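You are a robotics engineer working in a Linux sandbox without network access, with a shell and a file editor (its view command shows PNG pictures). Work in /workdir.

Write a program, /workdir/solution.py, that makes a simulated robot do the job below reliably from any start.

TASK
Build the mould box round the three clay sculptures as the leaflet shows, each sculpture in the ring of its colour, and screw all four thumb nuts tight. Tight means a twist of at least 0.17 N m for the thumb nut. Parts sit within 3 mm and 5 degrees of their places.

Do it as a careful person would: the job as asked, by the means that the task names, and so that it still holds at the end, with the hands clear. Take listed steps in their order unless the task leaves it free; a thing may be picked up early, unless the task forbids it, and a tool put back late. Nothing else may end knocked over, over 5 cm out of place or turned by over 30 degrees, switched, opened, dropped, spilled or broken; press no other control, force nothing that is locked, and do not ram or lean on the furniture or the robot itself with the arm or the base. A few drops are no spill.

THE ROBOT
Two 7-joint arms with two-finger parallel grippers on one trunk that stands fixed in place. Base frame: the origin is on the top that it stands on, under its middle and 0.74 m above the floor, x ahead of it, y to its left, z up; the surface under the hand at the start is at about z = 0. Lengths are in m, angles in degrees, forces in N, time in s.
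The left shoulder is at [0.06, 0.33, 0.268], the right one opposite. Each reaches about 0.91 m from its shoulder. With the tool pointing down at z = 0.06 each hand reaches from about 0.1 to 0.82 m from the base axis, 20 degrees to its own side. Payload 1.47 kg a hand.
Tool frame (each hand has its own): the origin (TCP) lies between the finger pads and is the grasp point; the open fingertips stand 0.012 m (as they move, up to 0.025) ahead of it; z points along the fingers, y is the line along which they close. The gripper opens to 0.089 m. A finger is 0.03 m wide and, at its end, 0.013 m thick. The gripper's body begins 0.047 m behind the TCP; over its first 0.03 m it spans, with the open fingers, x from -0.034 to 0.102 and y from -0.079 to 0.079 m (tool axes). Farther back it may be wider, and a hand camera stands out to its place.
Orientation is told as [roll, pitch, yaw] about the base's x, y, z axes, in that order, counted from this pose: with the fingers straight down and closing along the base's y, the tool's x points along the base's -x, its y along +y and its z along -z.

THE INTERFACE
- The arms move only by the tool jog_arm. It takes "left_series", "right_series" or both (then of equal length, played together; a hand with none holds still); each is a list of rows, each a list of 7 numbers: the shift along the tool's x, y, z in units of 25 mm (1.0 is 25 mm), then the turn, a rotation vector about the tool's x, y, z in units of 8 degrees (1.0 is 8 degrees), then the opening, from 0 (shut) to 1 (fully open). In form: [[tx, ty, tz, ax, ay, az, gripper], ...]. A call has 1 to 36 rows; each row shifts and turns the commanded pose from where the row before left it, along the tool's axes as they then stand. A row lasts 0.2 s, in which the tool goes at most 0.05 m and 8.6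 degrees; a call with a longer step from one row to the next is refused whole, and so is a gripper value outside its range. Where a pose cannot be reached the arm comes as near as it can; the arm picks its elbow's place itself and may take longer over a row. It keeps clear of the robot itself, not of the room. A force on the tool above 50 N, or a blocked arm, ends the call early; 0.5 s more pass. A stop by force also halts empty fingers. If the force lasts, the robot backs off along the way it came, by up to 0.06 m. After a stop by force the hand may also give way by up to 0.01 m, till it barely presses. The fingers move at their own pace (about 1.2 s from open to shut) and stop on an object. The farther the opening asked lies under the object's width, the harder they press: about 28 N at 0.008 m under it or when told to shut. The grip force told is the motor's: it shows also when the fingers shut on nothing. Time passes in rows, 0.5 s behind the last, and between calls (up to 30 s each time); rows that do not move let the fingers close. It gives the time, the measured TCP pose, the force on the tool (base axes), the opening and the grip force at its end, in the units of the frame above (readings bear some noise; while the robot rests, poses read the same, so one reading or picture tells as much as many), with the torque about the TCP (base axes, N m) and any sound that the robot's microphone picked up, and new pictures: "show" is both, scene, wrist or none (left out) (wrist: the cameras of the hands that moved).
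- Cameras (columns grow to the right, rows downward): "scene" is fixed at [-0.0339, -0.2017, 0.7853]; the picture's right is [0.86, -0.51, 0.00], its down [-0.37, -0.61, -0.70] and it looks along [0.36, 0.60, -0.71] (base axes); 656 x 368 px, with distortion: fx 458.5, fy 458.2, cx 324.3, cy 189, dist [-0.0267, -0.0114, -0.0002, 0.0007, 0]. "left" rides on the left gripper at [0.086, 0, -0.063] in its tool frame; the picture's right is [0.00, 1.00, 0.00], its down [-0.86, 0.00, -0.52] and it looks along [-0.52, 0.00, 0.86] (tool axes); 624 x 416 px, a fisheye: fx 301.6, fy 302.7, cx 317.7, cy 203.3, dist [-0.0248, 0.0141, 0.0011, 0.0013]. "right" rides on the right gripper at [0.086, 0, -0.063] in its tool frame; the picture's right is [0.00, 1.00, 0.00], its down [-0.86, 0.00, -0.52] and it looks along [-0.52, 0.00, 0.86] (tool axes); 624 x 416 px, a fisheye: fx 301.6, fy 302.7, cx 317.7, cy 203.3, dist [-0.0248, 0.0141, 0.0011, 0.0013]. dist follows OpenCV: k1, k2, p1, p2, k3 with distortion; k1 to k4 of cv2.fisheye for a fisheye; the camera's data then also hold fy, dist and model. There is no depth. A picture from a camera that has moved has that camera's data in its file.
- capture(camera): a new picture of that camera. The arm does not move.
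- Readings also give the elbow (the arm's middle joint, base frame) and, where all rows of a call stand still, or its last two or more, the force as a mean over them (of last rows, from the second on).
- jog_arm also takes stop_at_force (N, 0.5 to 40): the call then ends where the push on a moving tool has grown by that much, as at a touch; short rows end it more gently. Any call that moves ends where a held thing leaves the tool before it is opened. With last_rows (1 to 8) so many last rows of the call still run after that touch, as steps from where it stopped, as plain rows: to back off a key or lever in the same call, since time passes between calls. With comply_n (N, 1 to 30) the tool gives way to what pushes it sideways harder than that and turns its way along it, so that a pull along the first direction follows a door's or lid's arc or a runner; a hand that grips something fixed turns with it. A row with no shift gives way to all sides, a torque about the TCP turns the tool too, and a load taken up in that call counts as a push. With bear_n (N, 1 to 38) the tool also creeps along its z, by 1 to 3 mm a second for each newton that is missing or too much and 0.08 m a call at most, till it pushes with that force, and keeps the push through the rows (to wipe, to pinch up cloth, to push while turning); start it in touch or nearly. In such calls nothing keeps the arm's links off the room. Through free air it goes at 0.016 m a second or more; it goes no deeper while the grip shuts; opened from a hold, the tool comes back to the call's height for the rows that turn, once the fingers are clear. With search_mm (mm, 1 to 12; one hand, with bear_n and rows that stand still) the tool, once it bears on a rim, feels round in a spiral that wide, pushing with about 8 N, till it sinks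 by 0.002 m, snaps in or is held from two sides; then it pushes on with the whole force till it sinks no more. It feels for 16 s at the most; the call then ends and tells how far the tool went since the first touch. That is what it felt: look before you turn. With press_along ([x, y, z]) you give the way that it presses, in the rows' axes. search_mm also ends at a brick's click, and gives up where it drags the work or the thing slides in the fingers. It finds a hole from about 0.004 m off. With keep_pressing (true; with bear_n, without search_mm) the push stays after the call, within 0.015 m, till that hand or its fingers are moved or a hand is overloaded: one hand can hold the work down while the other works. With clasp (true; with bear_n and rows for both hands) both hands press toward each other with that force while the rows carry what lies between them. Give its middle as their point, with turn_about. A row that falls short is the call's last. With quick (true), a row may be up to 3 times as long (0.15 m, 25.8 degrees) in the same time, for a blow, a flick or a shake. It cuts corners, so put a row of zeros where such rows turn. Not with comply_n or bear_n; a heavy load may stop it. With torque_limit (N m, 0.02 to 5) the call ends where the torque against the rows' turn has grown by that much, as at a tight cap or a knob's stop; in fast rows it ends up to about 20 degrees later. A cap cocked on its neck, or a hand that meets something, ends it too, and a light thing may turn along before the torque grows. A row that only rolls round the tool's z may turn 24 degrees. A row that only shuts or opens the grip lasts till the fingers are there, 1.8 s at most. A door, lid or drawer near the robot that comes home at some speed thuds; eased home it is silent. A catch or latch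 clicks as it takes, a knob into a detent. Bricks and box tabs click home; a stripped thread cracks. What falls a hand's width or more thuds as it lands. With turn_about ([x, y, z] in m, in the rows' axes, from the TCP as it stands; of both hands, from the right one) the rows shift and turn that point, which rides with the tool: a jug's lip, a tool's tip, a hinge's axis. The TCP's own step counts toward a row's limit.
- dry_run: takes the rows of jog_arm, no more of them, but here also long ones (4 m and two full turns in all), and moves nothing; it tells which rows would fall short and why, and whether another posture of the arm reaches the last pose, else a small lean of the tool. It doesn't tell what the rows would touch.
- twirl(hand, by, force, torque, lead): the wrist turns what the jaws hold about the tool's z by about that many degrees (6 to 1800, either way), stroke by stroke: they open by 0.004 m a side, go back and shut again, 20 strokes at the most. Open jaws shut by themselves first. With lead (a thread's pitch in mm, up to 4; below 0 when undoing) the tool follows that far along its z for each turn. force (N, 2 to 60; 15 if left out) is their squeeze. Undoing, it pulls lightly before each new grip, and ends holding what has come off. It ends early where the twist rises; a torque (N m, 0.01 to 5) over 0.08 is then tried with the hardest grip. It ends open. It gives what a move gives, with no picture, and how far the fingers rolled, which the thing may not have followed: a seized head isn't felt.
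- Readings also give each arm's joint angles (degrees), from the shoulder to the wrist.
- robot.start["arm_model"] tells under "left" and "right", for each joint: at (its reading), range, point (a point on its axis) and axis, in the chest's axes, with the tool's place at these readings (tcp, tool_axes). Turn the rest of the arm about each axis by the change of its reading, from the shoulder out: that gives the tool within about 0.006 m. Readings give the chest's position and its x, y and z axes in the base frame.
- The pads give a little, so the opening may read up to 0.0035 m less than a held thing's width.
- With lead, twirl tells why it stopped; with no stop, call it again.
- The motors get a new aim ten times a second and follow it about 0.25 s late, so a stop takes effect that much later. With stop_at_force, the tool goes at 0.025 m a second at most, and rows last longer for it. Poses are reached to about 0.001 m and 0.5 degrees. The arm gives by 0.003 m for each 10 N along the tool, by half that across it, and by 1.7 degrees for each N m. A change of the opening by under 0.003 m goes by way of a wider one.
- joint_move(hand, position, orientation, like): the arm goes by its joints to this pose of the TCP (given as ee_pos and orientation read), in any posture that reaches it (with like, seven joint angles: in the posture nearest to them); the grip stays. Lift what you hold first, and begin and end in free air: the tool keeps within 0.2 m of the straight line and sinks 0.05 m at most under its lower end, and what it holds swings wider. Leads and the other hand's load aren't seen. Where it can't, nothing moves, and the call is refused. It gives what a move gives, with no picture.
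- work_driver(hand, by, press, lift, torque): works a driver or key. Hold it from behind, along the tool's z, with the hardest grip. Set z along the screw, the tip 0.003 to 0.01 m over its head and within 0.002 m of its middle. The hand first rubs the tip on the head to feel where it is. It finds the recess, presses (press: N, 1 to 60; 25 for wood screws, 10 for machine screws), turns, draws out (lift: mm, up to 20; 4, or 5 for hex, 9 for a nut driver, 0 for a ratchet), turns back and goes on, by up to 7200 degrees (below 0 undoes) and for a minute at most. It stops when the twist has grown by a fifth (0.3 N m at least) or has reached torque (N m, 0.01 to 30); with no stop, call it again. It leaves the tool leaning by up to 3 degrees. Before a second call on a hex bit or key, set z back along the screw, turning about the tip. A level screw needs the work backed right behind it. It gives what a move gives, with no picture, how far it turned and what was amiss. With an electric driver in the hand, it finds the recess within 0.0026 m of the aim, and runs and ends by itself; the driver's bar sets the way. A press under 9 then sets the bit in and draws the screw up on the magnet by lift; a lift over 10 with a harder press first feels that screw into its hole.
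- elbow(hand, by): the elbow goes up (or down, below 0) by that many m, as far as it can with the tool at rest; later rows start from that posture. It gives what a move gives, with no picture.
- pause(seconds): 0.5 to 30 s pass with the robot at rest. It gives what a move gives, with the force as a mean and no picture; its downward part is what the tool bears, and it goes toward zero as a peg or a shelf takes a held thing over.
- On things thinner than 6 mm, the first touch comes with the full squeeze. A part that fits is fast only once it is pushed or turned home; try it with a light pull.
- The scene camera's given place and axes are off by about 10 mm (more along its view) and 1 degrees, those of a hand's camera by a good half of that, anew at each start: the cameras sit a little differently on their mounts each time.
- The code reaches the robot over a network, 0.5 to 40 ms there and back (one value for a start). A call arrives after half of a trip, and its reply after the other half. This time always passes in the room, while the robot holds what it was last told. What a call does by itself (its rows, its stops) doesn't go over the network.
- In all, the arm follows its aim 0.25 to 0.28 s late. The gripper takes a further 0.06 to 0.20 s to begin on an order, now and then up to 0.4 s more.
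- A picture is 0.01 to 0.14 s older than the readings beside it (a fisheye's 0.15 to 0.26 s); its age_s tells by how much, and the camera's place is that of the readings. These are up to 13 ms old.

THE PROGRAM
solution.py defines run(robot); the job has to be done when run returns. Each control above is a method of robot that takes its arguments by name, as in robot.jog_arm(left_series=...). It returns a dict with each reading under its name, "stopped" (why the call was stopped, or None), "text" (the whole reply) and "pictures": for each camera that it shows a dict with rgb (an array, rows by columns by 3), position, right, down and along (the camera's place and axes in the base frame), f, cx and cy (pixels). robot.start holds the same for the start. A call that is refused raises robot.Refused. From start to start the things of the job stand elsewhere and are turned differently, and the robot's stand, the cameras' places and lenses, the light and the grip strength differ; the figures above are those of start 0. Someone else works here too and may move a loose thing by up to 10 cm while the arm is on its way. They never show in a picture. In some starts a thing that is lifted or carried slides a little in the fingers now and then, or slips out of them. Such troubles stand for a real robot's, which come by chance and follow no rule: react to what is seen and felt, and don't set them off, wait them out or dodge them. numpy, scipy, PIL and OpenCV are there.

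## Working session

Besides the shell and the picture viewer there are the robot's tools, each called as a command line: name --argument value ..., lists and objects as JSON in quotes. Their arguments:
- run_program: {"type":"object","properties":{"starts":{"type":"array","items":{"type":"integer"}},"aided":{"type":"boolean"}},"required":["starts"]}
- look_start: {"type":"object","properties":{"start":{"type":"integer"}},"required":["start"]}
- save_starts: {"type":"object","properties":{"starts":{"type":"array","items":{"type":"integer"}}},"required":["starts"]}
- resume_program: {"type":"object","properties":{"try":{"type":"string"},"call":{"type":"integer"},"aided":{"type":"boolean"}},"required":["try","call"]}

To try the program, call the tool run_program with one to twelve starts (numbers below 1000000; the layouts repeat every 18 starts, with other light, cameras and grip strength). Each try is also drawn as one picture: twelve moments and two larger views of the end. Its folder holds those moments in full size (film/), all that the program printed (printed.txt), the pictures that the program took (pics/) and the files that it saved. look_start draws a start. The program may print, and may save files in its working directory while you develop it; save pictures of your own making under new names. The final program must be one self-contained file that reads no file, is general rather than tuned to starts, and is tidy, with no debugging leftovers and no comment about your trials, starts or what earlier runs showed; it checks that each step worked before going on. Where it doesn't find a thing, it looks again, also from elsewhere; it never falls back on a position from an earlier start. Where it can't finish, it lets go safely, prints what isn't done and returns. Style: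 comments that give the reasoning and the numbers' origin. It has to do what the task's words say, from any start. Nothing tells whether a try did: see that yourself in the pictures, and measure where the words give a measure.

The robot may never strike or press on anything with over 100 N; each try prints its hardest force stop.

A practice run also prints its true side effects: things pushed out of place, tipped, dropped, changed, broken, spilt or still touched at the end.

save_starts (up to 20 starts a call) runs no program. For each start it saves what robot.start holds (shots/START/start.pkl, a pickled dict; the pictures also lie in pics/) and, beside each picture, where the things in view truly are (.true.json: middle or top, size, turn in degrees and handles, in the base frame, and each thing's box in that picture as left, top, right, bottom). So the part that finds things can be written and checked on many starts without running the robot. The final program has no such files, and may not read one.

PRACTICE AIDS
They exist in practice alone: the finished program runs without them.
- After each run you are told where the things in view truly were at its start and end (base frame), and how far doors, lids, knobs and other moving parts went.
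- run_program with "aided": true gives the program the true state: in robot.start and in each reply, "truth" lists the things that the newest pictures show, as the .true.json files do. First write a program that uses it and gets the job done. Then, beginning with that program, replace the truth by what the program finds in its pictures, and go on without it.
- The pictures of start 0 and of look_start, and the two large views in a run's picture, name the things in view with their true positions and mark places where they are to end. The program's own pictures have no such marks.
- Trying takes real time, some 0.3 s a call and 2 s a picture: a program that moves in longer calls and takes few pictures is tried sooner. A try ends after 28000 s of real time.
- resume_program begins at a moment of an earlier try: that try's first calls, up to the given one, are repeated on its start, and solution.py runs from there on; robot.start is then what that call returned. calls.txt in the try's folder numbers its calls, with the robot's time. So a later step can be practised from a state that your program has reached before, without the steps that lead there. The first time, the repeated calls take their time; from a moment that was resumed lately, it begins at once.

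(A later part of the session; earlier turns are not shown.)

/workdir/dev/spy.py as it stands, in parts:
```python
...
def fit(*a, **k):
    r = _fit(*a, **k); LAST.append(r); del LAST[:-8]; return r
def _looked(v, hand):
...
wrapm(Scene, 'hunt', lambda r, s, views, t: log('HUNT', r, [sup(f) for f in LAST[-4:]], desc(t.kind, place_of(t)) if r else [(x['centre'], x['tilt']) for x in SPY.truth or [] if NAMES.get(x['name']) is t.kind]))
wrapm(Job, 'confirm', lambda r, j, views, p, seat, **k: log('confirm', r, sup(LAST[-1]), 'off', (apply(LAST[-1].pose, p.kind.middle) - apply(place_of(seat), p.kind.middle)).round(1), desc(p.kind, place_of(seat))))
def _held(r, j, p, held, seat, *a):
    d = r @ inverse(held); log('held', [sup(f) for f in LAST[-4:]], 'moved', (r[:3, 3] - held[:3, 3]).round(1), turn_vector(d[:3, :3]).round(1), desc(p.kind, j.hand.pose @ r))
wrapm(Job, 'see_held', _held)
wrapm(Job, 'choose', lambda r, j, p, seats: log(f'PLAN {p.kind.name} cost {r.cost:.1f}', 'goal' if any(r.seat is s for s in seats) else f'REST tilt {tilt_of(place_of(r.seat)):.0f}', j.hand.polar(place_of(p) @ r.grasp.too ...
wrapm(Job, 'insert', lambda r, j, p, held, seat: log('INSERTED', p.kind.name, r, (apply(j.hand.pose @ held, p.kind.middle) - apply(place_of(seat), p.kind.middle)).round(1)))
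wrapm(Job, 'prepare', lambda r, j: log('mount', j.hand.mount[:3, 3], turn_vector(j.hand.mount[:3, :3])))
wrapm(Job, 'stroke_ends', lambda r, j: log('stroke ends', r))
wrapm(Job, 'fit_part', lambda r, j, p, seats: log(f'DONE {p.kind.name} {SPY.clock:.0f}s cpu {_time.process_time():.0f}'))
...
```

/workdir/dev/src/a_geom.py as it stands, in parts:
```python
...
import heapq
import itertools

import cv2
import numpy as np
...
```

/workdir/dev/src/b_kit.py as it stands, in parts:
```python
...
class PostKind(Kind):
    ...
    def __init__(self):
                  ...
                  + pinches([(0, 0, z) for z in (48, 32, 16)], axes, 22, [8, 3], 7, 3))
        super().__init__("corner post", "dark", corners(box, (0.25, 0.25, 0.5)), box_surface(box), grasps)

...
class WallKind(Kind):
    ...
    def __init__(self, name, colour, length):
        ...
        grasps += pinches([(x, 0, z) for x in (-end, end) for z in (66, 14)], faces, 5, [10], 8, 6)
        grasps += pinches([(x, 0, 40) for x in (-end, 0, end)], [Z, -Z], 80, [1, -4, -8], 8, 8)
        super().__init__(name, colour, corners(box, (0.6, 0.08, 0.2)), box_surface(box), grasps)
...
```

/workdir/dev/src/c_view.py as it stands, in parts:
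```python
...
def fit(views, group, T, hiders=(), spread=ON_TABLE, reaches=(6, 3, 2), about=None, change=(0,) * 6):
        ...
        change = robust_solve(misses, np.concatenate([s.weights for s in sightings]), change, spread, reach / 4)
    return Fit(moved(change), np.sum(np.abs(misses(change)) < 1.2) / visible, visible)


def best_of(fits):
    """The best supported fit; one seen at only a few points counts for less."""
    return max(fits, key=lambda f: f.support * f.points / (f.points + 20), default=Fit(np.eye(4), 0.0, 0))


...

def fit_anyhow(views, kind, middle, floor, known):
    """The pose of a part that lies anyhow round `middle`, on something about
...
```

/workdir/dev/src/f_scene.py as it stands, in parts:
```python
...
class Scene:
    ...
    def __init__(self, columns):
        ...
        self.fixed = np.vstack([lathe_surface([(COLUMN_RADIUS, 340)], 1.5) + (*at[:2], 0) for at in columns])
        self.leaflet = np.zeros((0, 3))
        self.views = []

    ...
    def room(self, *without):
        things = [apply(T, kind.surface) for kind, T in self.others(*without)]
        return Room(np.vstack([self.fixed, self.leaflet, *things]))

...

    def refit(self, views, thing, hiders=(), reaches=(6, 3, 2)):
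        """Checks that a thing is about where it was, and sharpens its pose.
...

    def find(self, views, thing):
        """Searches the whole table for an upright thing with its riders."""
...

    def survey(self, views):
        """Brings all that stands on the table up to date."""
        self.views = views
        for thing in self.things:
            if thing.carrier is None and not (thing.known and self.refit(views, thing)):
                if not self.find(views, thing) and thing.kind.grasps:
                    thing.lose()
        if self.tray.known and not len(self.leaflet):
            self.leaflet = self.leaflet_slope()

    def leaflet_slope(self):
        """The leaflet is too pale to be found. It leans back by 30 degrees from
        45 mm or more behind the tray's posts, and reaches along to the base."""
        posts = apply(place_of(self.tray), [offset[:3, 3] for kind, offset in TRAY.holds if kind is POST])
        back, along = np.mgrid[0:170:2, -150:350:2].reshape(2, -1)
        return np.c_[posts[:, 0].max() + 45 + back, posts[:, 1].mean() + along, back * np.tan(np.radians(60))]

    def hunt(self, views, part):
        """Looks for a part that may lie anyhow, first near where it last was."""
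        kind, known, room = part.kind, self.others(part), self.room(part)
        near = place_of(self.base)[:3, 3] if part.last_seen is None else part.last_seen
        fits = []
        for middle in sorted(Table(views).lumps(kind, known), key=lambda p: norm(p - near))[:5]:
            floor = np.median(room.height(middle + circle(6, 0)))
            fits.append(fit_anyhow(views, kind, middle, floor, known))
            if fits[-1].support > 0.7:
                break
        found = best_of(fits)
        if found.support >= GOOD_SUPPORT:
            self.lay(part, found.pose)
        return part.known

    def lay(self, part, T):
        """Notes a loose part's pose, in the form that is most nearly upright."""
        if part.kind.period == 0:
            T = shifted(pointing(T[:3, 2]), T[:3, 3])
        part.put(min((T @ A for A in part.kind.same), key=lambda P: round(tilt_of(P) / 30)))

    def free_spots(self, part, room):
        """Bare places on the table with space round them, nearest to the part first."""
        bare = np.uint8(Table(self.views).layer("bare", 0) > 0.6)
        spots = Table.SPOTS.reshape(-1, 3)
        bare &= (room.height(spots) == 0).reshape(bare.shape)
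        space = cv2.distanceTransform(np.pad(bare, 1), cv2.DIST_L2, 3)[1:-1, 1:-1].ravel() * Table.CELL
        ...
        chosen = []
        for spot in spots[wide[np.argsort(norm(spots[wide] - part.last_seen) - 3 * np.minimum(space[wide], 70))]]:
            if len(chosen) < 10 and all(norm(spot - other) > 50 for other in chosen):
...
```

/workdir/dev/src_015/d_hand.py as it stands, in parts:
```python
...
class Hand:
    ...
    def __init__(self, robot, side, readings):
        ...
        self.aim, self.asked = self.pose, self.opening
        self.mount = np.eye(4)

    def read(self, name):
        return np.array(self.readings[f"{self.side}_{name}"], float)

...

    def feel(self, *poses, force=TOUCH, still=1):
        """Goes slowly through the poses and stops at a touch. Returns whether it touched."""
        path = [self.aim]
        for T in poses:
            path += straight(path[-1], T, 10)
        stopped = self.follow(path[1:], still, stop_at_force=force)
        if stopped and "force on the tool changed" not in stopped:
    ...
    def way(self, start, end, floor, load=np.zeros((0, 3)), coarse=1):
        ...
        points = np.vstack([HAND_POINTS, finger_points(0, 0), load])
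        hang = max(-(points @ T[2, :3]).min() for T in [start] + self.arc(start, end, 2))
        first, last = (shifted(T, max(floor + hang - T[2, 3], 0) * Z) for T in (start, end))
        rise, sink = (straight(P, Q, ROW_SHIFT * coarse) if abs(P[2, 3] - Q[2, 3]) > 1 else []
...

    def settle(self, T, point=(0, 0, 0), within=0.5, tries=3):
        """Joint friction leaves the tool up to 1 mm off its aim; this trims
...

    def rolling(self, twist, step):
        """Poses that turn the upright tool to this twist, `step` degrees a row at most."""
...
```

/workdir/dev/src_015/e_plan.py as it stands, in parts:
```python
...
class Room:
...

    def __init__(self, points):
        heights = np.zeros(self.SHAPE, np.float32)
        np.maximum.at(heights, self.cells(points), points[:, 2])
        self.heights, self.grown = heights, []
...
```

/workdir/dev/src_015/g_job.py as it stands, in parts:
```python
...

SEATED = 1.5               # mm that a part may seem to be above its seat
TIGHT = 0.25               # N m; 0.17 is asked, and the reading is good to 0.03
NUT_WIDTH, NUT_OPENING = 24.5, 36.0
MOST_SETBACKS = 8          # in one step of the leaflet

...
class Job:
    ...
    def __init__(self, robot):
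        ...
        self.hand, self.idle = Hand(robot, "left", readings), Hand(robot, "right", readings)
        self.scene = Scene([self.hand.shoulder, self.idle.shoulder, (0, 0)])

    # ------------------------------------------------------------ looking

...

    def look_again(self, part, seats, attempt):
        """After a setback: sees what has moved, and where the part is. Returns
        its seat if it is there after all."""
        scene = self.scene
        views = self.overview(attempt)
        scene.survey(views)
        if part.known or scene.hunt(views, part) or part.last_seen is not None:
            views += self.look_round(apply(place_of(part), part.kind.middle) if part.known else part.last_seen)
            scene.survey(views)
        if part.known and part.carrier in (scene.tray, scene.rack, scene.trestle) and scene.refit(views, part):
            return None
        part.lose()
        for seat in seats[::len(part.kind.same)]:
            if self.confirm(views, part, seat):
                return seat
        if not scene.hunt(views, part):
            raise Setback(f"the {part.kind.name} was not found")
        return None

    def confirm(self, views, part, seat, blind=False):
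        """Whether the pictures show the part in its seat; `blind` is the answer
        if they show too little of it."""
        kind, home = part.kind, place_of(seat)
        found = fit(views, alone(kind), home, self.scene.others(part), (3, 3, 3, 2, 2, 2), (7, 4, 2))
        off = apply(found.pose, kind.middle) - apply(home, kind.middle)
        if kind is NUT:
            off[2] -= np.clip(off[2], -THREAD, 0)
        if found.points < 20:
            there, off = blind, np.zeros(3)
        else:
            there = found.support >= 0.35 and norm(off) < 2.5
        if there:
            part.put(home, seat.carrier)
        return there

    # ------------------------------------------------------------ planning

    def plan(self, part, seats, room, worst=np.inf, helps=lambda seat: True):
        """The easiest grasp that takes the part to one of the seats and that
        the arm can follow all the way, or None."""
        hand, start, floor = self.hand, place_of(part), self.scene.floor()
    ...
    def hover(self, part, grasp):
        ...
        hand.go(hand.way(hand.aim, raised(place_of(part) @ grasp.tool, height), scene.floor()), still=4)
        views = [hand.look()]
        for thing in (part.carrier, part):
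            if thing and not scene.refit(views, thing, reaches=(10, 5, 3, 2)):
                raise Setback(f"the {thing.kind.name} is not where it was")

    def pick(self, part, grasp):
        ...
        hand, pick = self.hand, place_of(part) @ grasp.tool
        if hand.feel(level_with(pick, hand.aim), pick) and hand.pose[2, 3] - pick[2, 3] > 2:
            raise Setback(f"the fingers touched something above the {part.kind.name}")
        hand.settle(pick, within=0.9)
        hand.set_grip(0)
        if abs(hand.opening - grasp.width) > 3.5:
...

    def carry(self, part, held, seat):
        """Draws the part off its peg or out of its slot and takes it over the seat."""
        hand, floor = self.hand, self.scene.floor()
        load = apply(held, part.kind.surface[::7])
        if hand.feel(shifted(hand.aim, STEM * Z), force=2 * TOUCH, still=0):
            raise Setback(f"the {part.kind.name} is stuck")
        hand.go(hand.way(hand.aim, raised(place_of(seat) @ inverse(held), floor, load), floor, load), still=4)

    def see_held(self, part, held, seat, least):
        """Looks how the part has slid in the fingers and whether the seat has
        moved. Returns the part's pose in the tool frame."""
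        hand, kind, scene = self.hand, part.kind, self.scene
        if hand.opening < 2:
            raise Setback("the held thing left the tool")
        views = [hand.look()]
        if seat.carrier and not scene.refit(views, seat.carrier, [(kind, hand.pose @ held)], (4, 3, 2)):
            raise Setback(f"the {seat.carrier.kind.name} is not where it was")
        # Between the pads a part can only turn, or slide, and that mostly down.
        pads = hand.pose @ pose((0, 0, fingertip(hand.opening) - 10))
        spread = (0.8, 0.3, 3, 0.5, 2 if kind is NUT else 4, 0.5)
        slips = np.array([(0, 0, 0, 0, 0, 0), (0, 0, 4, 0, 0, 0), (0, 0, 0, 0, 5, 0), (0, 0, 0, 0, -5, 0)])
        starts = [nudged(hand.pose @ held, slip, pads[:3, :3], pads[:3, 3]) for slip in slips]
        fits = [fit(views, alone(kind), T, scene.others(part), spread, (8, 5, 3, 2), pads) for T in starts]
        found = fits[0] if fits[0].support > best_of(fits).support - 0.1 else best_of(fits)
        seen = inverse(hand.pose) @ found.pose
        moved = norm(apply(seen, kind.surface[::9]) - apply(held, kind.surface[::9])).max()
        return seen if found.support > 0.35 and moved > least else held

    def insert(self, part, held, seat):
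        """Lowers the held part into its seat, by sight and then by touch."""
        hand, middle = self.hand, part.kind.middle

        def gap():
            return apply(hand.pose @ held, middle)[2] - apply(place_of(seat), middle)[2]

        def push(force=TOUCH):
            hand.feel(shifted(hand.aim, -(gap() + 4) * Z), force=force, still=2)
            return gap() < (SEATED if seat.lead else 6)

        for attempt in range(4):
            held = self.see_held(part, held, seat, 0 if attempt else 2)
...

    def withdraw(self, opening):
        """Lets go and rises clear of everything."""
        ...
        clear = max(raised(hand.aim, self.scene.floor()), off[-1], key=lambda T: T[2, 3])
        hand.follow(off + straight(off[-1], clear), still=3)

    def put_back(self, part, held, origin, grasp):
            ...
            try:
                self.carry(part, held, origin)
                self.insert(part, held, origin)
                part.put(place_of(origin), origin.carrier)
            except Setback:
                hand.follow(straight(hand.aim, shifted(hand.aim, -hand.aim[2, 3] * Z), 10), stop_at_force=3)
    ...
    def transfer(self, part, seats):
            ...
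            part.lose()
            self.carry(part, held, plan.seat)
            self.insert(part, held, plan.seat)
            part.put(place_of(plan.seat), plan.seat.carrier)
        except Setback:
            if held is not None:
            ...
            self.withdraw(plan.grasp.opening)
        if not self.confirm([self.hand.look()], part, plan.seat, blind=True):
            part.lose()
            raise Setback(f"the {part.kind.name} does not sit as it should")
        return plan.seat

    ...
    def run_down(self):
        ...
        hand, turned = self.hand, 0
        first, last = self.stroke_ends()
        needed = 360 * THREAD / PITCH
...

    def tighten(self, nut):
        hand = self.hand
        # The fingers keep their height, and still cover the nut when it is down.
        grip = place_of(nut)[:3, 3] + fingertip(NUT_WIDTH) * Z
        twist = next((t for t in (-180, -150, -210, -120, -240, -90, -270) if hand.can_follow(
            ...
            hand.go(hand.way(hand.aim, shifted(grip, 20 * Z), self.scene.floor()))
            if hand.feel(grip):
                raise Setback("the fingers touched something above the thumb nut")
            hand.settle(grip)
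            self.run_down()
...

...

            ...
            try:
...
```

```bash
cd /workdir/dev; python3 - <<'E'
from ed import *
sub('b','corners(box, (0.25, 0.25, 0.5))','corners(box, (0.2, 0.2, 0.35))')
sub('b','[Z, -Z], 80, [1, -4, -8], 8, 8)','[Z, -Z], 80, [4, 1.5, -0.5], 8, 8)')
# ---- fit: every view has to agree
sub('c','''    return Fit(moved(change), np.sum(np.abs(misses(change)) < 1.2) / visible, visible)
''','''    agree = [np.sum(np.abs(s.misses(moved(change))) < 1.2) for s in sightings]
    # A wrong pose can look right from one side, so most pictures have to agree.
    shares = [n / s.visible for n, s in zip(agree, sightings) if s.visible >= 20]
    return Fit(moved(change), min(sum(agree) / visible, statistics.median_low(shares or [1])), visible)
''')
sub('a','import itertools\n','import itertools\nimport statistics\n')
between('c','def fit_anyhow',None,'''def fits_anyhow(views, kind, middle, floor, known):
    """Likely poses of a part that lies anyhow round `middle`, on something about
    `floor` high. Every attitude is tried, and the likeliest are fitted."""
    near = sorted(views, key=lambda view: -view.clear(middle + circle(15, 0), known).sum() / norm(view.eye - middle))
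    axes = np.vstack([directions(60), circle(1, 0, 18)])
    trials = []
    for axis, yaw in itertools.product(axes, range(0, kind.period or 1, 15)):
        T = pointing(axis) @ pose(yaw=yaw)
        T = shifted(T, middle - apply(T, kind.middle))
        resting = shifted(T, (floor - apply(T, kind.surface[::5])[:, 2].min()) * Z)
        trials += [T, resting] if abs(resting[2, 3] - T[2, 3]) < 20 else [T]
    trials.sort(key=lambda T: -outline_score(near[:3], kind, T))
    fits = [fit(near[:4], alone(kind), T, known, ANYHOW, (12, 8, 5, 3)) for T in trials[:16]]
    fits.sort(key=lambda f: -f.support)
    turns = [A @ B for A in kind.alike for B in (np.eye(4), half_turn(X, kind.middle[2]))]
    return [fit(views, alone(kind), f.pose @ A, known, ANYHOW, (4, 3, 2)) for f in fits[:3] for A in turns]


def fit_held(view, kind, T, hiders):
    """Fits a part in the fingers that was at T. Between the pads it can only
    swing, or slide down; it is taken to have done so if that fits clearly better."""
    y = view.tool[:3, 1]
    x = unit(np.cross(y, Z))
    pads = pose(apply(view.tool, (fingertip(view.opening) - 9) * Z), axes=np.c_[x, y, np.cross(x, y)])
    group, loose = alone(kind), (1, 0.3, 8, 0.5, 10, 0.5)
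    firm = fit([view], group, T, hiders, (0.7, 0.3, 0.7, 0.3, 0.3, 0.3), (4, 3, 2), pads)
    rough = [fit([view], group, T, hiders, loose, (8, 5), pads, (0, 0, -drop, 0, swing, 0))
             for drop in (0, 6, 14, 22) for swing in (0, -7, 7, -16, 16, -26, 26)]
    likely = rough[:1] + sorted(rough, key=lambda f: -f.support)[:3]
    slid = [fit([view], group, f.pose, hiders, loose, (3, 2), pads) for f in likely]
    return next(f for f in [firm, *slid] if f.support > max(f.support for f in slid) - 0.04)
''')
sub('c','''def best_of(fits):
    """The best supported fit; one seen at only a few points counts for less."""
    return max(fits, key=lambda f: f.support * f.points / (f.points + 20), default=Fit(np.eye(4), 0.0, 0))
''','''def best_of(fits, doubt=lambda T: 0):
    """The best supported fit; one seen at only a few points counts for less."""
    return max(fits, key=lambda f: f.support * f.points / (f.points + 20) - doubt(f.pose),
               default=Fit(np.eye(4), 0.0, 0))
''')
# ---- hand
sub('d','''        self.mount = np.eye(4)

''','''        self.mount = np.eye(4)
        self.backdrop = lambda points: 0      # height of what stands behind the work

''')
sub('d','''    def feel(self, *poses, force=TOUCH, still=1):
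        """Goes slowly through the poses and stops at a touch. Returns whether it touched."""
        path = [self.aim]
        for T in poses:
            path += straight(path[-1], T, 10)
''','''    def feel(self, *poses, force=TOUCH, step=10, still=1):
        """Goes slowly through the poses and stops at a touch. Returns whether it touched."""
        path = [self.aim]
        for T in poses:
            path += straight(path[-1], T, step)
''')
between('d','''        hang = max(''','''        first, last =''','''        top = -np.inf
        for T in [start] + self.arc(start, end, 2):
            placed = apply(T, points)
            top = max(top, T[2, 3] + np.max(np.maximum(floor, self.backdrop(placed)) - placed[:, 2]))
''')
sub('d','max(floor + hang - T[2, 3], 0)','max(top - T[2, 3], 0)')
between('d','    def settle(','    def rolling(','''    def line_up(self, T, point=(0, 0, 0), within=0.45):
        """Comes down to just over T. Joint friction leaves the tool up to 1 mm off
        its aim, differently for each way it moves, so the miss of a point in the
        tool frame is trimmed away while going down. Returns False at a touch."""
        for height in (9, 6, 3, 0):
            goal = shifted(T, height * Z)
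            if self.feel(level_with(goal, max(goal, self.aim, key=lambda P: P[2, 3])), goal):
                return False
            miss = apply(goal, point) - apply(self.pose, point)
            self.aim = shifted(goal, -miss)
            if norm(miss[:2]) < within:
                break
        return True

    def aside(self, T):
        """A pose 70 mm beside T, for a second picture, toward the middle of the reach."""
        sides = [shifted(T, by * unit(T[:3, 1] * (1, 1, 0))) for by in (-70, 70)]
        return min(sides, key=lambda P: abs(self.polar(P)[0] - 330))

''')
# ---- room
sub('e','''    def __init__(self, points):
        heights = np.zeros(self.SHAPE, np.float32)
''','''    def __init__(self, points, backdrop):
        grid = self.ORIGIN + self.CELL * np.moveaxis(np.indices(self.SHAPE), 0, -1)
        heights = np.float32(backdrop(grid))
''')
# ---- scene
sub('f','''        self.leaflet = np.zeros((0, 3))
''','''        self.leaflet = None
''')
sub('f','return Room(np.vstack([self.fixed, self.leaflet, *things]))','return Room(np.vstack([self.fixed, *things]), self.backdrop)')
between('f','    def refit(','    def find(','''    def backdrop(self, points):
        """The leaflet's height at these points. It is too pale to be found, but
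        leans back by 30 degrees from 45 mm or more behind the tray's posts, and
        reaches along to the base."""
        if self.leaflet is None:
            return np.zeros(points.shape[:-1])
        back, along = np.moveaxis(points[..., :2] - self.leaflet, -1, 0)
        return np.clip(back, 0, 170) * np.tan(np.radians(60)) * (along > -150) * (along < 350)

    def refit(self, views, thing, hiders=()):
        """Sharpens the pose of a thing that is about where it was, together with
        what rides on it. Returns whether it is there, or None if it is out of sight."""
        found = fit(views, self.group(thing), place_of(thing), self.others(thing) + list(hiders),
                    (3, 3, 0, 0, 0, 1.5), (10, 5, 3, 2))
        if found.points < 20:
            return None
        if found.support >= GOOD_SUPPORT:
            thing.put(found.pose, thing.carrier)
        return bool(found.support >= GOOD_SUPPORT)

''')
between('f','    def survey(','    def free_spots(','''    def survey(self, views):
        """Brings all that stands on the table up to date. A part that has left
        its place may lie anyhow, and is hunted for when its turn comes."""
        self.views = views
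        for thing in self.things:
            if thing.carrier is None and (not thing.known or self.refit(views, thing) is False):
                if thing.kind.grasps and thing.last_seen is not None:
                    thing.lose()
                else:
                    self.find(views, thing)
        if self.tray.known and self.leaflet is None:
            posts = apply(place_of(self.tray), [offset[:3, 3] for kind, offset in TRAY.holds if kind is POST])
            self.leaflet = np.array([posts[:, 0].max() + 45, posts[:, 1].mean()])

    def hunt(self, views, part):
        """Looks for a part that may lie anyhow, first near where it last was."""
        kind, known, room = part.kind, self.others(part), self.room(part)
        near = place_of(self.base)[:3, 3] if part.last_seen is None else part.last_seen

        def doubt(T):
            """A part lies on something, and hardly far off, where things are like it."""
            points = apply(T, kind.surface[::3])
            gap = np.min(points[:, 2] - room.height(points))
            return min(abs(gap), 6) / 50 + max(norm(T[:3, 3] - near) - 200, 0) / 1000

        fits = []
        for middle in sorted(Table(views).lumps(kind, known), key=lambda p: norm(p - near))[:4]:
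            fits += fits_anyhow(views, kind, middle, np.median(room.height(middle + circle(6, 0))), known)
            if best_of(fits, doubt).support > 0.7:
                break
        found = best_of(fits, doubt)
        if found.support - doubt(found.pose) < GOOD_SUPPORT - 0.1:
            return False
        T = min((found.pose @ A for A in kind.same), key=lambda P: round(tilt_of(P) / 30))
        if kind.period == 0 and tilt_of(T) < 15:
            # The tilt of a round thing shows badly; a small one is most likely none.
            flat = pose((*T[:2, 3], np.median(room.height(T[:3, 3] + circle(9, 0)))))
            upright = fit(views, alone(kind), flat, known)
            T = upright.pose if upright.support > found.support - 0.1 else T
        part.put(T)
        return True

''')
sub('f','''        spots = Table.SPOTS.reshape(-1, 3)
''','''        spots, near = Table.SPOTS.reshape(-1, 3), apply(place_of(part), part.kind.middle)
''')
sub('f','spots[wide] - part.last_seen','spots[wide] - near')
# ---- job
sub('g','''SEATED = 1.5               # mm that a part may seem to be above its seat''','''SEATED = 2.0               # mm that a part may seem to be above its seat
SLIDE = 20.0               # mm that a part may slide down in the fingers unseen''')
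sub('g','MOST_SETBACKS = 8          # in one step of the leaflet','MOST_GOES = 12             # at one part')
sub('g','''self.idle.shoulder, (0, 0)])
''','''self.idle.shoulder, (0, 0)])
        self.hand.backdrop = self.scene.backdrop
''')
between('g','    def look_again(','    # ------------------------------------------------------------ planning','''    def look_again(self, part, seats, attempt):
        """After a setback: sees what has moved, and where the part is. Returns
        its seat if it is there after all."""
        scene = self.scene
        views = self.overview(attempt)
        scene.survey(views)
        if part.known or scene.hunt(views, part) or part.last_seen is not None:
            views += self.look_round(apply(place_of(part), part.kind.middle) if part.known else part.last_seen)
            scene.survey(views)
        if part.known and part.carrier in (scene.tray, scene.rack, scene.trestle) and scene.refit(views, part):
            return None
        part.lose()
        for seat in seats[::len(part.kind.same)]:
            if self.confirm(views, part, seat):
                return seat
        if not scene.hunt(views, part):
            raise Setback(f"the {part.kind.name} was not found")
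        return None

    def look_twice(self, poses, load=np.zeros((0, 3))):
        """Pictures from poses side by side, which together show depth."""
        hand, floor, views = self.hand, self.scene.floor(), []
        for T in poses:
            way = hand.way(hand.aim, T, floor + SLIDE * bool(len(load)), load)
            if hand.can_follow(way):
                hand.go(way, still=3)
                views.append(hand.look())
        if not views:
            raise Setback("the arm cannot get to where it would look")
        return views

    def check_carrier(self, views, seat, hiders):
        if seat.carrier and self.scene.refit(views, seat.carrier, hiders) is False and seat.carrier.kind.colour:
            raise Setback(f"the {seat.carrier.kind.name} is not where it was")

    def confirm(self, views, part, seat, within=2.5):
        """Whether the pictures show the part in its seat, or None if they show too little."""
        kind, home = part.kind, place_of(seat)
        found = fit(views, alone(kind), home, self.scene.others(part), [within] * 6, (8, 5, 3, 2))
        if found.points < 20:
            return None
        off = apply(found.pose, kind.middle) - apply(home, kind.middle)
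        sunk = np.clip(off[2], -THREAD, 0) if kind is NUT else 0
        if found.support < 0.35 or norm(off - sunk * Z) > within:
            return False
        part.put(shifted(home, off * (1, 1, 0) + sunk * Z), seat.carrier)
        return True

    def inspect(self, part, seat, within):
        """Looks whether the part that was just let go sits in the seat."""
        views = self.look_twice([self.hand.aim, self.hand.aside(self.hand.aim)])
        part.lose()
        self.check_carrier(views, seat, [(part.kind, place_of(seat))])
        if not self.confirm(views, part, seat, within):
            raise Setback(f"the {part.kind.name} is not seen to sit as it should")

''')
sub('g','''        views = [hand.look()]
        for thing in (part.carrier, part):
            if thing and not scene.refit(views, thing, reaches=(10, 5, 3, 2)):
                raise Setback(f"the {thing.kind.name} is not where it was")
''','''        if scene.refit([hand.look()], part) is False:
            raise Setback(f"the {part.kind.name} is not where it was")
''')
sub('g','''        if hand.feel(level_with(pick, hand.aim), pick) and hand.pose[2, 3] - pick[2, 3] > 2:
            raise Setback(f"the fingers touched something above the {part.kind.name}")
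        hand.settle(pick, within=0.9)
''','''        if hand.line_up(pick, within=0.9):
            hand.feel(pick, step=3)
        if hand.pose[2, 3] - pick[2, 3] > 2:
            raise Setback(f"the fingers touched something above the {part.kind.name}")
''')
between('g','    def carry(','    def withdraw(','''    def carry(self, part, held, seat):
        """Takes the part over the seat and looks how it has slid in the fingers
        and where exactly the seat is. Returns the part's pose in the tool frame."""
        hand, kind = self.hand, part.kind
        load = apply(held, kind.surface[::7])
        over = raised(place_of(seat) @ inverse(held), self.scene.floor() + SLIDE, load)
        views = self.look_twice([hand.aside(over), over], load)
        if hand.opening < 2:
            raise Setback("the held thing left the tool")
        self.check_carrier(views, seat, [(kind, view.tool @ held) for view in views])
        found = fit_held(views[-1], kind, hand.pose @ held, self.scene.others(part))
        return inverse(hand.pose) @ found.pose if found.support > 0.35 else held

    def insert(self, part, held, seat, search):
        """Lowers the held part into its seat. Returns whether it went home."""
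        hand, middle = self.hand, part.kind.middle

        def gap():
            return apply(hand.pose @ held, middle)[2] - apply(place_of(seat), middle)[2]

        def push(force):
            """Each stop relieves the side force, so pushing again may gain more."""
            before = np.inf
            while SEATED < gap() < before - 2:
                before = gap()
                hand.feel(shifted(hand.aim, -(before + 2) * Z), force=force, still=2)
            return gap() <= SEATED

        above = shifted(place_of(seat) @ inverse(held), (seat.lead + 3) * Z)
        if hand.line_up(above, held[:3, 3]):
            hand.feel(above)
            # A hard knock on the rim would swing the part in the fingers, so this goes slowly.
            hand.feel(shifted(above, -8 * Z), force=4, step=1.2)
        if gap() < seat.lead - 3 and push(TOUCH):
            return True
        if search and SEATED < gap() < seat.lead + 4:
            hand.follow([hand.aim], still=2, bear_n=6, search_mm=4, press_along=(-hand.aim[2, :3]).tolist())
            if gap() < seat.lead - 3 and push(TOUCH):
                return True
        # Most of the way in, only the part's height in the fingers may be in doubt.
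        if gap() < max(seat.lead / 3, 4):
            push(2 * TOUCH)
            return True
        return False

    def deliver(self, part, held, seat):
        """Carries the held part to a seat and puts it in, trying afresh if need be."""
        hand, depth = self.hand, STEM
        for attempt in range(4):
            if hand.feel(shifted(hand.aim, depth * Z), force=2 * TOUCH, still=0):
                raise Setback(f"the {part.kind.name} is stuck")
            held = self.carry(part, held, seat)
            # Feeling about swings a round part in the fingers, so sight is tried first.
            if self.insert(part, held, seat, search=part.kind.period or attempt > 1):
                part.put(place_of(seat), seat.carrier)
                return
            depth = max(place_of(seat)[2, 3] + seat.lead - (hand.pose @ held)[2, 3], 0) + 5
        raise Setback(f"the {part.kind.name} does not go into its place")

''')
sub('g','''                self.carry(part, held, origin)
                self.insert(part, held, origin)
                part.put(place_of(origin), origin.carrier)
''','''                self.deliver(part, held, origin)
''')
sub('g','''            self.carry(part, held, plan.seat)
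            self.insert(part, held, plan.seat)
            part.put(place_of(plan.seat), plan.seat.carrier)
''','''            self.deliver(part, held, plan.seat)
''')
sub('g','''        if not self.confirm([self.hand.look()], part, plan.seat, blind=True):
            part.lose()
            raise Setback(f"the {part.kind.name} does not sit as it should")
''','''        self.inspect(part, plan.seat, 2.5 if any(plan.seat is seat for seat in seats) else 4)
''')
sub('g','''    def tighten(self, nut):
        hand = self.hand''','''    def tighten(self, nut, seat):
        hand = self.hand''')
sub('g','grip = place_of(nut)[:3, 3]','grip = place_of(seat)[:3, 3]')
sub('g','''            if hand.feel(grip):
                raise Setback("the fingers touched something above the thumb nut")
            hand.settle(grip)
''','''            if not hand.line_up(grip) or hand.feel(grip):
                raise Setback("the fingers touched something above the thumb nut")
''')
sub('g','''({stopped})")
''','''({stopped})")
        self.inspect(nut, seat._replace(offset=shifted(seat.offset, -THREAD * Z)), 2)
''')
sub('g','self.tighten(part)','self.tighten(part, seat)')
sub('g','range(MOST_SETBACKS)','range(MOST_GOES)')
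# ---- spy
s=open('spy.py').read()
s=s.replace('''def _held(r, j, p, held, seat, *a):
    d = r @ inverse(held); log('held', [sup(f) for f in LAST[-4:]],''','''def _held(r, j, p, held, seat, *a):
    d = r @ inverse(held); log('held', [sup(f) for f in LAST[-33:-32] + LAST[-4:]],''').replace("wrapm(Job, 'see_held', _held)","wrapm(Job, 'carry', _held)").replace('del LAST[:-8]','del LAST[:-40]')
s=s.replace("lambda r, j, p, held, seat: log('INSERTED'","lambda r, j, p, held, seat, **k: log('INSERTED'").replace("lambda r, j, views, p, seat, **k: log('confirm'","lambda r, j, views, p, seat, *a, **k: log('confirm'")
s=s.replace("wrapm(Job, 'stroke_ends'","wrapm(Hand, 'feel', lambda r, h, *a, **k: r or log('     miss', (h.pose[:3, 3] - a[-1][:3, 3]).round(1), turn_vector(h.pose[:3, :3] @ a[-1][:3, :3].T).round(1)))\nwrapm(Job, 'stroke_ends'")
open('spy.py','w').write(s)
E
./mk.sh spy.py && python3 t6.py | cut -c1-130 | tail -22; sed -n '/def put_back/,/screwing/p' src/g_job.py
```

```text
short wall (array([210.89, 699.53,   5.  ]), -100)
long wall (array([252.3, 692.5,   5. ]), -100)
long wall (array([293.71, 685.47,   5.  ]), -100)
clamp frame (array([455.86, 671.01,  14.  ]), -78)
acorn 11.0 True [ 218.  -50.   31. -207.    3.    7.    0.] [305.  11.  45. -51.  -6.  -5.   0.] 2.4
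pumpkin 18.1 True [ 137.  -69.   34. -185.    1.   15.    0.] [ 283.   18.   48. -223.   10.   11.    0.] 0.8
cottage 13.1 True [ 141.  -17.   42. -158.   -6.   14.    0.] [ 325.   25.   56. -305.   12.   -9.    0.] 0.5
corner post 2.1 True [ 408.  -31.   83. -239.    0.    0.    0.] [ 225.    9.   89. -199.    0.    0.    0.] 0.5
corner post 2.6 True [354.  -9.  83. -81.   0.   0.   0.] [ 312.   37.   89. -137.    0.    0.    0.] 0.4
corner post 3.2 True [ 384.  -25.   83. -246.    0.    0.    0.] [ 325.    3.   89. -103.    0.    0.    0.] 0.3
corner post 5.5 True [366. -17.  83. -73.   7.   2.   0.] [ 389.   26.   89. -216.   -4.   -6.    0.] 0.2
short wall 0.6 True [ 392.   74.   88. -173.    0.    0.    0.] [ 275.    5.   97. -195.    0.    0.    0.] 0.2
short wall 0.9 True [ 399.   68.   88. -167.    0.    0.    0.] [ 350.   31.   97. -221.    0.    0.    0.] 0.2
long wall 0.8 True [ 410.   62.   88. -162.    0.    0.    0.] [ 261.   25.   97. -125.    0.    0.    0.] 0.2
long wall 1.0 True [ 425.   57.   88. -156.    0.    0.    0.] [ 351.   16.   97. -115.    0.    0.    0.] 0.1
clamp frame 4.4 True [ 478.   44.   41. -122.    0.    0.    0.] [ 261.   25.  121. -125.    0.    0.    0.] 0.2
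thumb nut 2.6 True [ 361.  -38.   38. -188.    0.    0.    0.] [ 325.    3.  136. -178.    0.    0.    0.] 5.6
thumb nut 2.7 True [ 330.  -30.   38. -195.    0.    0.    0.] [ 225.    9.  136. -184.    0.    0.    0.] 1.6
thumb nut 2.8 True [ 305.  -20.   35. -175.    0.    0.    0.] [ 391.   26.  133. -186.    0.    0.    0.] 0.8
thumb nut 7.0 True [ 291.  -10.   38. -245.    0.    0.    0.] [ 312.   37.  136. -182.    0.    0.    0.] 0.5
funnel 0.5 True [ 241.  -24.   75. -171.    0.    0.    0.] [ 258.   12.  145. -157.    0.    0.    0.] 0.2
depth pin 2.3 True [ 283.  -39.   62. -171.    0.    0.    0.] [ 354.   25.  132. -185.    0.    0.    0.] 0.2
    def put_back(self, part, held, origin, grasp):
        """Returns a part that is still held to where it came from."""
        hand = self.hand
        if abs(hand.opening - grasp.width) < 3.5:
            try:
                self.deliver(part, held, origin)
            except Setback:
                hand.follow(straight(hand.aim, shifted(hand.aim, -hand.aim[2, 3] * Z), 10), stop_at_force=3)
        part.last_seen = hand.pose[:3, 3]

    def transfer(self, part, seats):
        """Takes the part to a seat or, failing that, to a rest. Returns which."""
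        for _ in range(3):
            plan, planned = self.choose(part, seats), place_of(part)
            self.hover(part, plan.grasp)
            if norm(place_of(part)[:3, 3] - planned[:3, 3]) < 5:
                break
        origin, held = Seat(part.carrier, part.offset, STEM if part.carrier else 0), None
        try:
            held = self.pick(part, plan.grasp)
            part.lose()
            self.deliver(part, held, plan.seat)
        except Setback:
            if held is not None:
                self.put_back(part, held, origin, plan.grasp)
            raise
        finally:
            self.withdraw(plan.grasp.opening)
        self.inspect(part, plan.seat, 2.5 if any(plan.seat is seat for seat in seats) else 4)
        return plan.seat

    # ------------------------------------------------------------ screwing
```

```bash
cd /workdir/dev; python3 - <<'E'
from ed import *
sub('g','''            hand.feel(above)
''','')
sub('g','hand.follow(off + straight(off[-1], clear), still=3)','hand.follow(off + straight(off[-1], clear))')
E
./mk.sh spy.py
```

```text
(no output)
```

run_program --starts '[1,3,6,13]' --aided true

```text
start 1: the program ran to its end; ended at 478 s after 244 calls; force stops 0; side effects: none; picture: runs/016_start1/film.png
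truly, at the start (base frame, m): mould box base middle [0.346, 0.433, 0.057], turned -100.0 degrees; clay cottage middle [0.192, 0.29, 0.028], turned -89.0 degrees; clay pumpkin middle [0.108, 0.209, 0.017], turned -60.0 degrees; clay acorn middle [0.198, 0.166, 0.019], turned -79.0 degrees; corner post middle [0.409, 0.275, 0.048], turned -90.0 degrees; corner post middle [0.409, 0.223, 0.048], turned -90.0 degrees; corner post middle [0.409, 0.171, 0.048], turned -90.0 degrees; corner post middle [0.409, 0.119, 0.048], turned -90.0 degrees; short wall middle [0.17, 0.707, 0.045], turned -100.0 degrees; short wall middle [0.212, 0.699, 0.045], turned -100.0 degrees; long wall middle [0.253, 0.692, 0.045], turned -100.0 degrees; long wall middle [0.294, 0.685, 0.045], turned -100.0 degrees; clamp frame middle [0.456, 0.67, 0.018], turned -78.0 degrees; pouring funnel middle [0.279, 0.232, 0.039], turned -90.0 degrees; depth pin middle [0.279, 0.152, 0.031], turned -90.0 degrees; thumb nut middle [0.346, 0.281, 0.015], turned -90.0 degrees
truly, at the end (base frame, m): mould box base middle [0.346, 0.433, 0.057], turned -100.0 degrees; clay cottage middle [0.192, 0.29, 0.028], turned -89.0 degrees; clay pumpkin middle [0.089, 0.212, 0.016], turned -72.0 degrees; clay acorn middle [0.361, 0.387, 0.033], turned 146.0 degrees; corner post middle [0.409, 0.275, 0.048], turned -90.0 degrees; corner post middle [0.409, 0.223, 0.048], turned -90.0 degrees; corner post middle [0.409, 0.171, 0.048], turned -90.0 degrees; corner post middle [0.409, 0.119, 0.048], turned -90.0 degrees; short wall middle [0.17, 0.707, 0.045], turned -100.0 degrees; short wall middle [0.212, 0.699, 0.045], turned -100.0 degrees; long wall middle [0.253, 0.692, 0.045], turned -100.0 degrees; long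 wall middle [0.294, 0.685, 0.045], turned -100.0 degrees; clamp frame middle [0.456, 0.67, 0.018], turned -78.0 degrees; pouring funnel middle [0.279, 0.232, 0.039], turned -90.0 degrees; depth pin middle [0.279, 0.152, 0.031], turned -90.0 degrees; thumb nut middle [0.346, 0.281, 0.015], turned -90.0 degrees
pumpkin: stopped in row 7 (left hand): the held thing left the tool; the commanded pose is now the measured one
pumpkin: no way was found to grip the pumpkin
pumpkin: no way was found to grip the pumpkin
pumpkin: no way was found to grip the pumpkin
pumpkin: no way was found to grip the pumpkin
pumpkin: no way was found to grip the pumpkin
pumpkin: no way was found to grip the pumpkin
pumpkin: no way was found to grip the pumpkin
pumpkin: no way was found to grip the pumpkin
pumpkin: no way was found to grip the pumpkin
pumpkin: no way was found to grip the pumpkin
pumpkin: no way was found to grip the pumpkin
Stopped, as the pumpkin could not be fitted. Not done: pumpkin, cottage, corner post, short wall, long wall, clamp frame, thumb nut, funnel, depth pin.

start 3: the program ran to its end; ended at 1384 s after 836 calls; force stops 0; side effects: none; picture: runs/016_start3/film.png
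truly, at the start (base frame, m): mould box base middle [0.292, 0.422, 0.057], turned -87.0 degrees; clay cottage middle [0.151, 0.262, 0.028], turned -56.0 degrees; clay pumpkin middle [0.167, 0.185, 0.017], turned -62.0 degrees; clay acorn middle [0.215, 0.117, 0.019], turned -77.0 degrees; corner post middle [0.413, 0.268, 0.048], turned -90.0 degrees; corner post middle [0.413, 0.216, 0.048], turned -90.0 degrees; corner post middle [0.413, 0.164, 0.048], turned -90.0 degrees; corner post middle [0.413, 0.112, 0.048], turned -90.0 degrees; short wall middle [0.175, 0.644, 0.045], turned -69.0 degrees; short wall middle [0.215, 0.659, 0.045], turned -69.0 degrees; long wall middle [0.254, 0.674, 0.045], turned -69.0 degrees; long wall middle [0.293, 0.689, 0.045], turned -69.0 degrees; clamp frame middle [0.456, 0.671, 0.018], turned -84.0 degrees; pouring funnel middle [0.283, 0.225, 0.039], turned -90.0 degrees; depth pin middle [0.283, 0.145, 0.031], turned -90.0 degrees; thumb nut middle [0.35, 0.274, 0.015], turned -90.0 degrees
truly, at the end (base frame, m): mould box base middle [0.288, 0.422, 0.057], turned -86.0 degrees; clay cottage middle [0.287, 0.46, 0.042], turned -102.0 degrees; clay pumpkin middle [0.269, 0.405, 0.031], turned -23.0 degrees; clay acorn middle [0.313, 0.382, 0.033], turned -62.0 degrees; corner post middle [0.231, 0.497, 0.054], turned -88.0 degrees; corner post middle [0.334, 0.503, 0.054], turned -180.0 degrees; corner post middle [0.241, 0.341, 0.054], turned 5.0 degrees; corner post middle [0.345, 0.348, 0.054], turned 95.0 degrees; short wall middle [0.293, 0.344, 0.054], turned -176.0 degrees; short wall middle [0.282, 0.5, 0.054], turned -176.0 degrees; long wall middle [0.339, 0.426, 0.054], turned -86.0 degrees; long wall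 middle [0.235, 0.418, 0.054], turned -86.0 degrees; clamp frame middle [0.289, 0.422, 0.098], turned -86.0 degrees; pouring funnel middle [0.267, 0.368, 0.109], turned -58.0 degrees; depth pin middle [0.312, 0.476, 0.101], turned -26.0 degrees; thumb nut middle [0.241, 0.341, 0.109], turned -22.0 degrees
short wall: the short wall is not seen to sit as it should
thumb nut: stopped in row 7 (left hand): the held thing left the tool; the commanded pose is now the measured one
The mould box is built.

start 6: the program ran to its end; ended at 1222 s after 780 calls; force stops 0; side effects: none; picture: runs/016_start6/film.png
truly, at the start (base frame, m): mould box base middle [0.286, 0.415, 0.057], turned -95.0 degrees; clay cottage middle [0.142, 0.244, 0.028], turned -89.0 degrees; clay pumpkin middle [0.225, 0.269, 0.017], turned -84.0 degrees; clay acorn middle [0.207, 0.103, 0.019], turned -71.0 degrees; corner post middle [0.413, 0.268, 0.048], turned -90.0 degrees; corner post middle [0.413, 0.216, 0.048], turned -90.0 degrees; corner post middle [0.413, 0.164, 0.048], turned -90.0 degrees; corner post middle [0.413, 0.112, 0.048], turned -90.0 degrees; short wall middle [0.15, 0.675, 0.045], turned -111.0 degrees; short wall middle [0.189, 0.66, 0.045], turned -111.0 degrees; long wall middle [0.228, 0.645, 0.045], turned -111.0 degrees; long wall middle [0.268, 0.63, 0.045], turned -111.0 degrees; clamp frame middle [0.441, 0.713, 0.018], turned -111.0 degrees; pouring funnel middle [0.283, 0.225, 0.039], turned -90.0 degrees; depth pin middle [0.283, 0.145, 0.031], turned -90.0 degrees; thumb nut middle [0.35, 0.274, 0.015], turned -90.0 degrees
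truly, at the end (base frame, m): mould box base middle [0.284, 0.416, 0.057], turned -95.0 degrees; clay cottage middle [0.29, 0.453, 0.042], turned -129.0 degrees; clay pumpkin middle [0.263, 0.402, 0.031], turned -61.0 degrees; clay acorn middle [0.303, 0.372, 0.033], turned -47.0 degrees; corner post middle [0.239, 0.498, 0.054], turned -93.0 degrees; corner post middle [0.343, 0.489, 0.054], turned 175.0 degrees; corner post middle [0.226, 0.342, 0.054], turned -5.0 degrees; corner post middle [0.329, 0.333, 0.054], turned 83.0 degrees; short wall middle [0.291, 0.494, 0.054], turned 175.0 degrees; short wall middle [0.277, 0.338, 0.054], turned 175.0 degrees; long wall middle [0.336, 0.41, 0.054], turned -95.0 degrees; long wall middle [0.233, 0.42, 0.054], turned -95.0 degrees; clamp frame middle [0.285, 0.416, 0.098], turned -95.0 degrees; pouring funnel middle [0.254, 0.367, 0.109], turned -80.0 degrees; depth pin middle [0.315, 0.466, 0.101], turned -21.0 degrees; thumb nut middle [0.226, 0.343, 0.109], turned -68.0 degrees
thumb nut: stopped in row 1 (left hand): the held thing left the tool; the commanded pose is now the measured one
The mould box is built.

start 13: the program ran to its end; ended at 1439 s after 912 calls; force stops 0; side effects: none; picture: runs/016_start13/film.png
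truly, at the start (base frame, m): mould box base middle [0.329, 0.046, 0.057], turned -94.0 degrees; clay cottage middle [0.12, -0.134, 0.028], turned -90.0 degrees; clay pumpkin middle [0.199, -0.084, 0.017], turned -116.0 degrees; clay acorn middle [0.206, -0.156, 0.019], turned -84.0 degrees; corner post middle [0.451, -0.131, 0.048], turned -97.0 degrees; corner post middle [0.444, -0.183, 0.048], turned -97.0 degrees; corner post middle [0.437, -0.234, 0.048], turned -97.0 degrees; corner post middle [0.431, -0.286, 0.048], turned -97.0 degrees; short wall middle [0.177, 0.3, 0.045], turned -89.0 degrees; short wall middle [0.219, 0.3, 0.045], turned -89.0 degrees; long wall middle [0.261, 0.301, 0.045], turned -89.0 degrees; long wall middle [0.303, 0.301, 0.045], turned -89.0 degrees; clamp frame middle [0.434, 0.298, 0.018], turned -92.0 degrees; pouring funnel middle [0.316, -0.157, 0.039], turned -97.0 degrees; depth pin middle [0.306, -0.237, 0.031], turned -97.0 degrees; thumb nut middle [0.389, -0.117, 0.015], turned -97.0 degrees
truly, at the end (base frame, m): mould box base middle [0.33, 0.047, 0.057], turned -95.0 degrees; clay cottage middle [0.335, 0.084, 0.042], turned -126.0 degrees; clay pumpkin middle [0.309, 0.033, 0.031], turned -112.0 degrees; clay acorn middle [0.348, 0.003, 0.033], turned -45.0 degrees; corner post middle [0.271, -0.026, 0.054], turned -2.0 degrees; corner post middle [0.284, 0.129, 0.054], turned -96.0 degrees; corner post middle [0.389, 0.121, 0.054], turned 177.0 degrees; corner post middle [0.375, -0.035, 0.054], turned 84.0 degrees; short wall middle [0.336, 0.125, 0.054], turned -5.0 degrees; short wall middle [0.323, -0.03, 0.054], turned -5.0 degrees; long wall middle [0.382, 0.042, 0.054], turned -95.0 degrees;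 long wall middle [0.278, 0.051, 0.054], turned -95.0 degrees; clamp frame middle [0.33, 0.047, 0.098], turned -95.0 degrees; pouring funnel middle [0.3, -0.002, 0.109], turned -79.0 degrees; depth pin middle [0.36, 0.096, 0.101], turned 126.0 degrees; thumb nut middle [0.285, 0.129, 0.109], turned -128.0 degrees
depth pin: the depth pin is not seen to sit as it should
depth pin: stopped in row 18 (left hand): the arm was blocked (hand on something outside); the commanded pose is now the measured one
The mould box is built.
```

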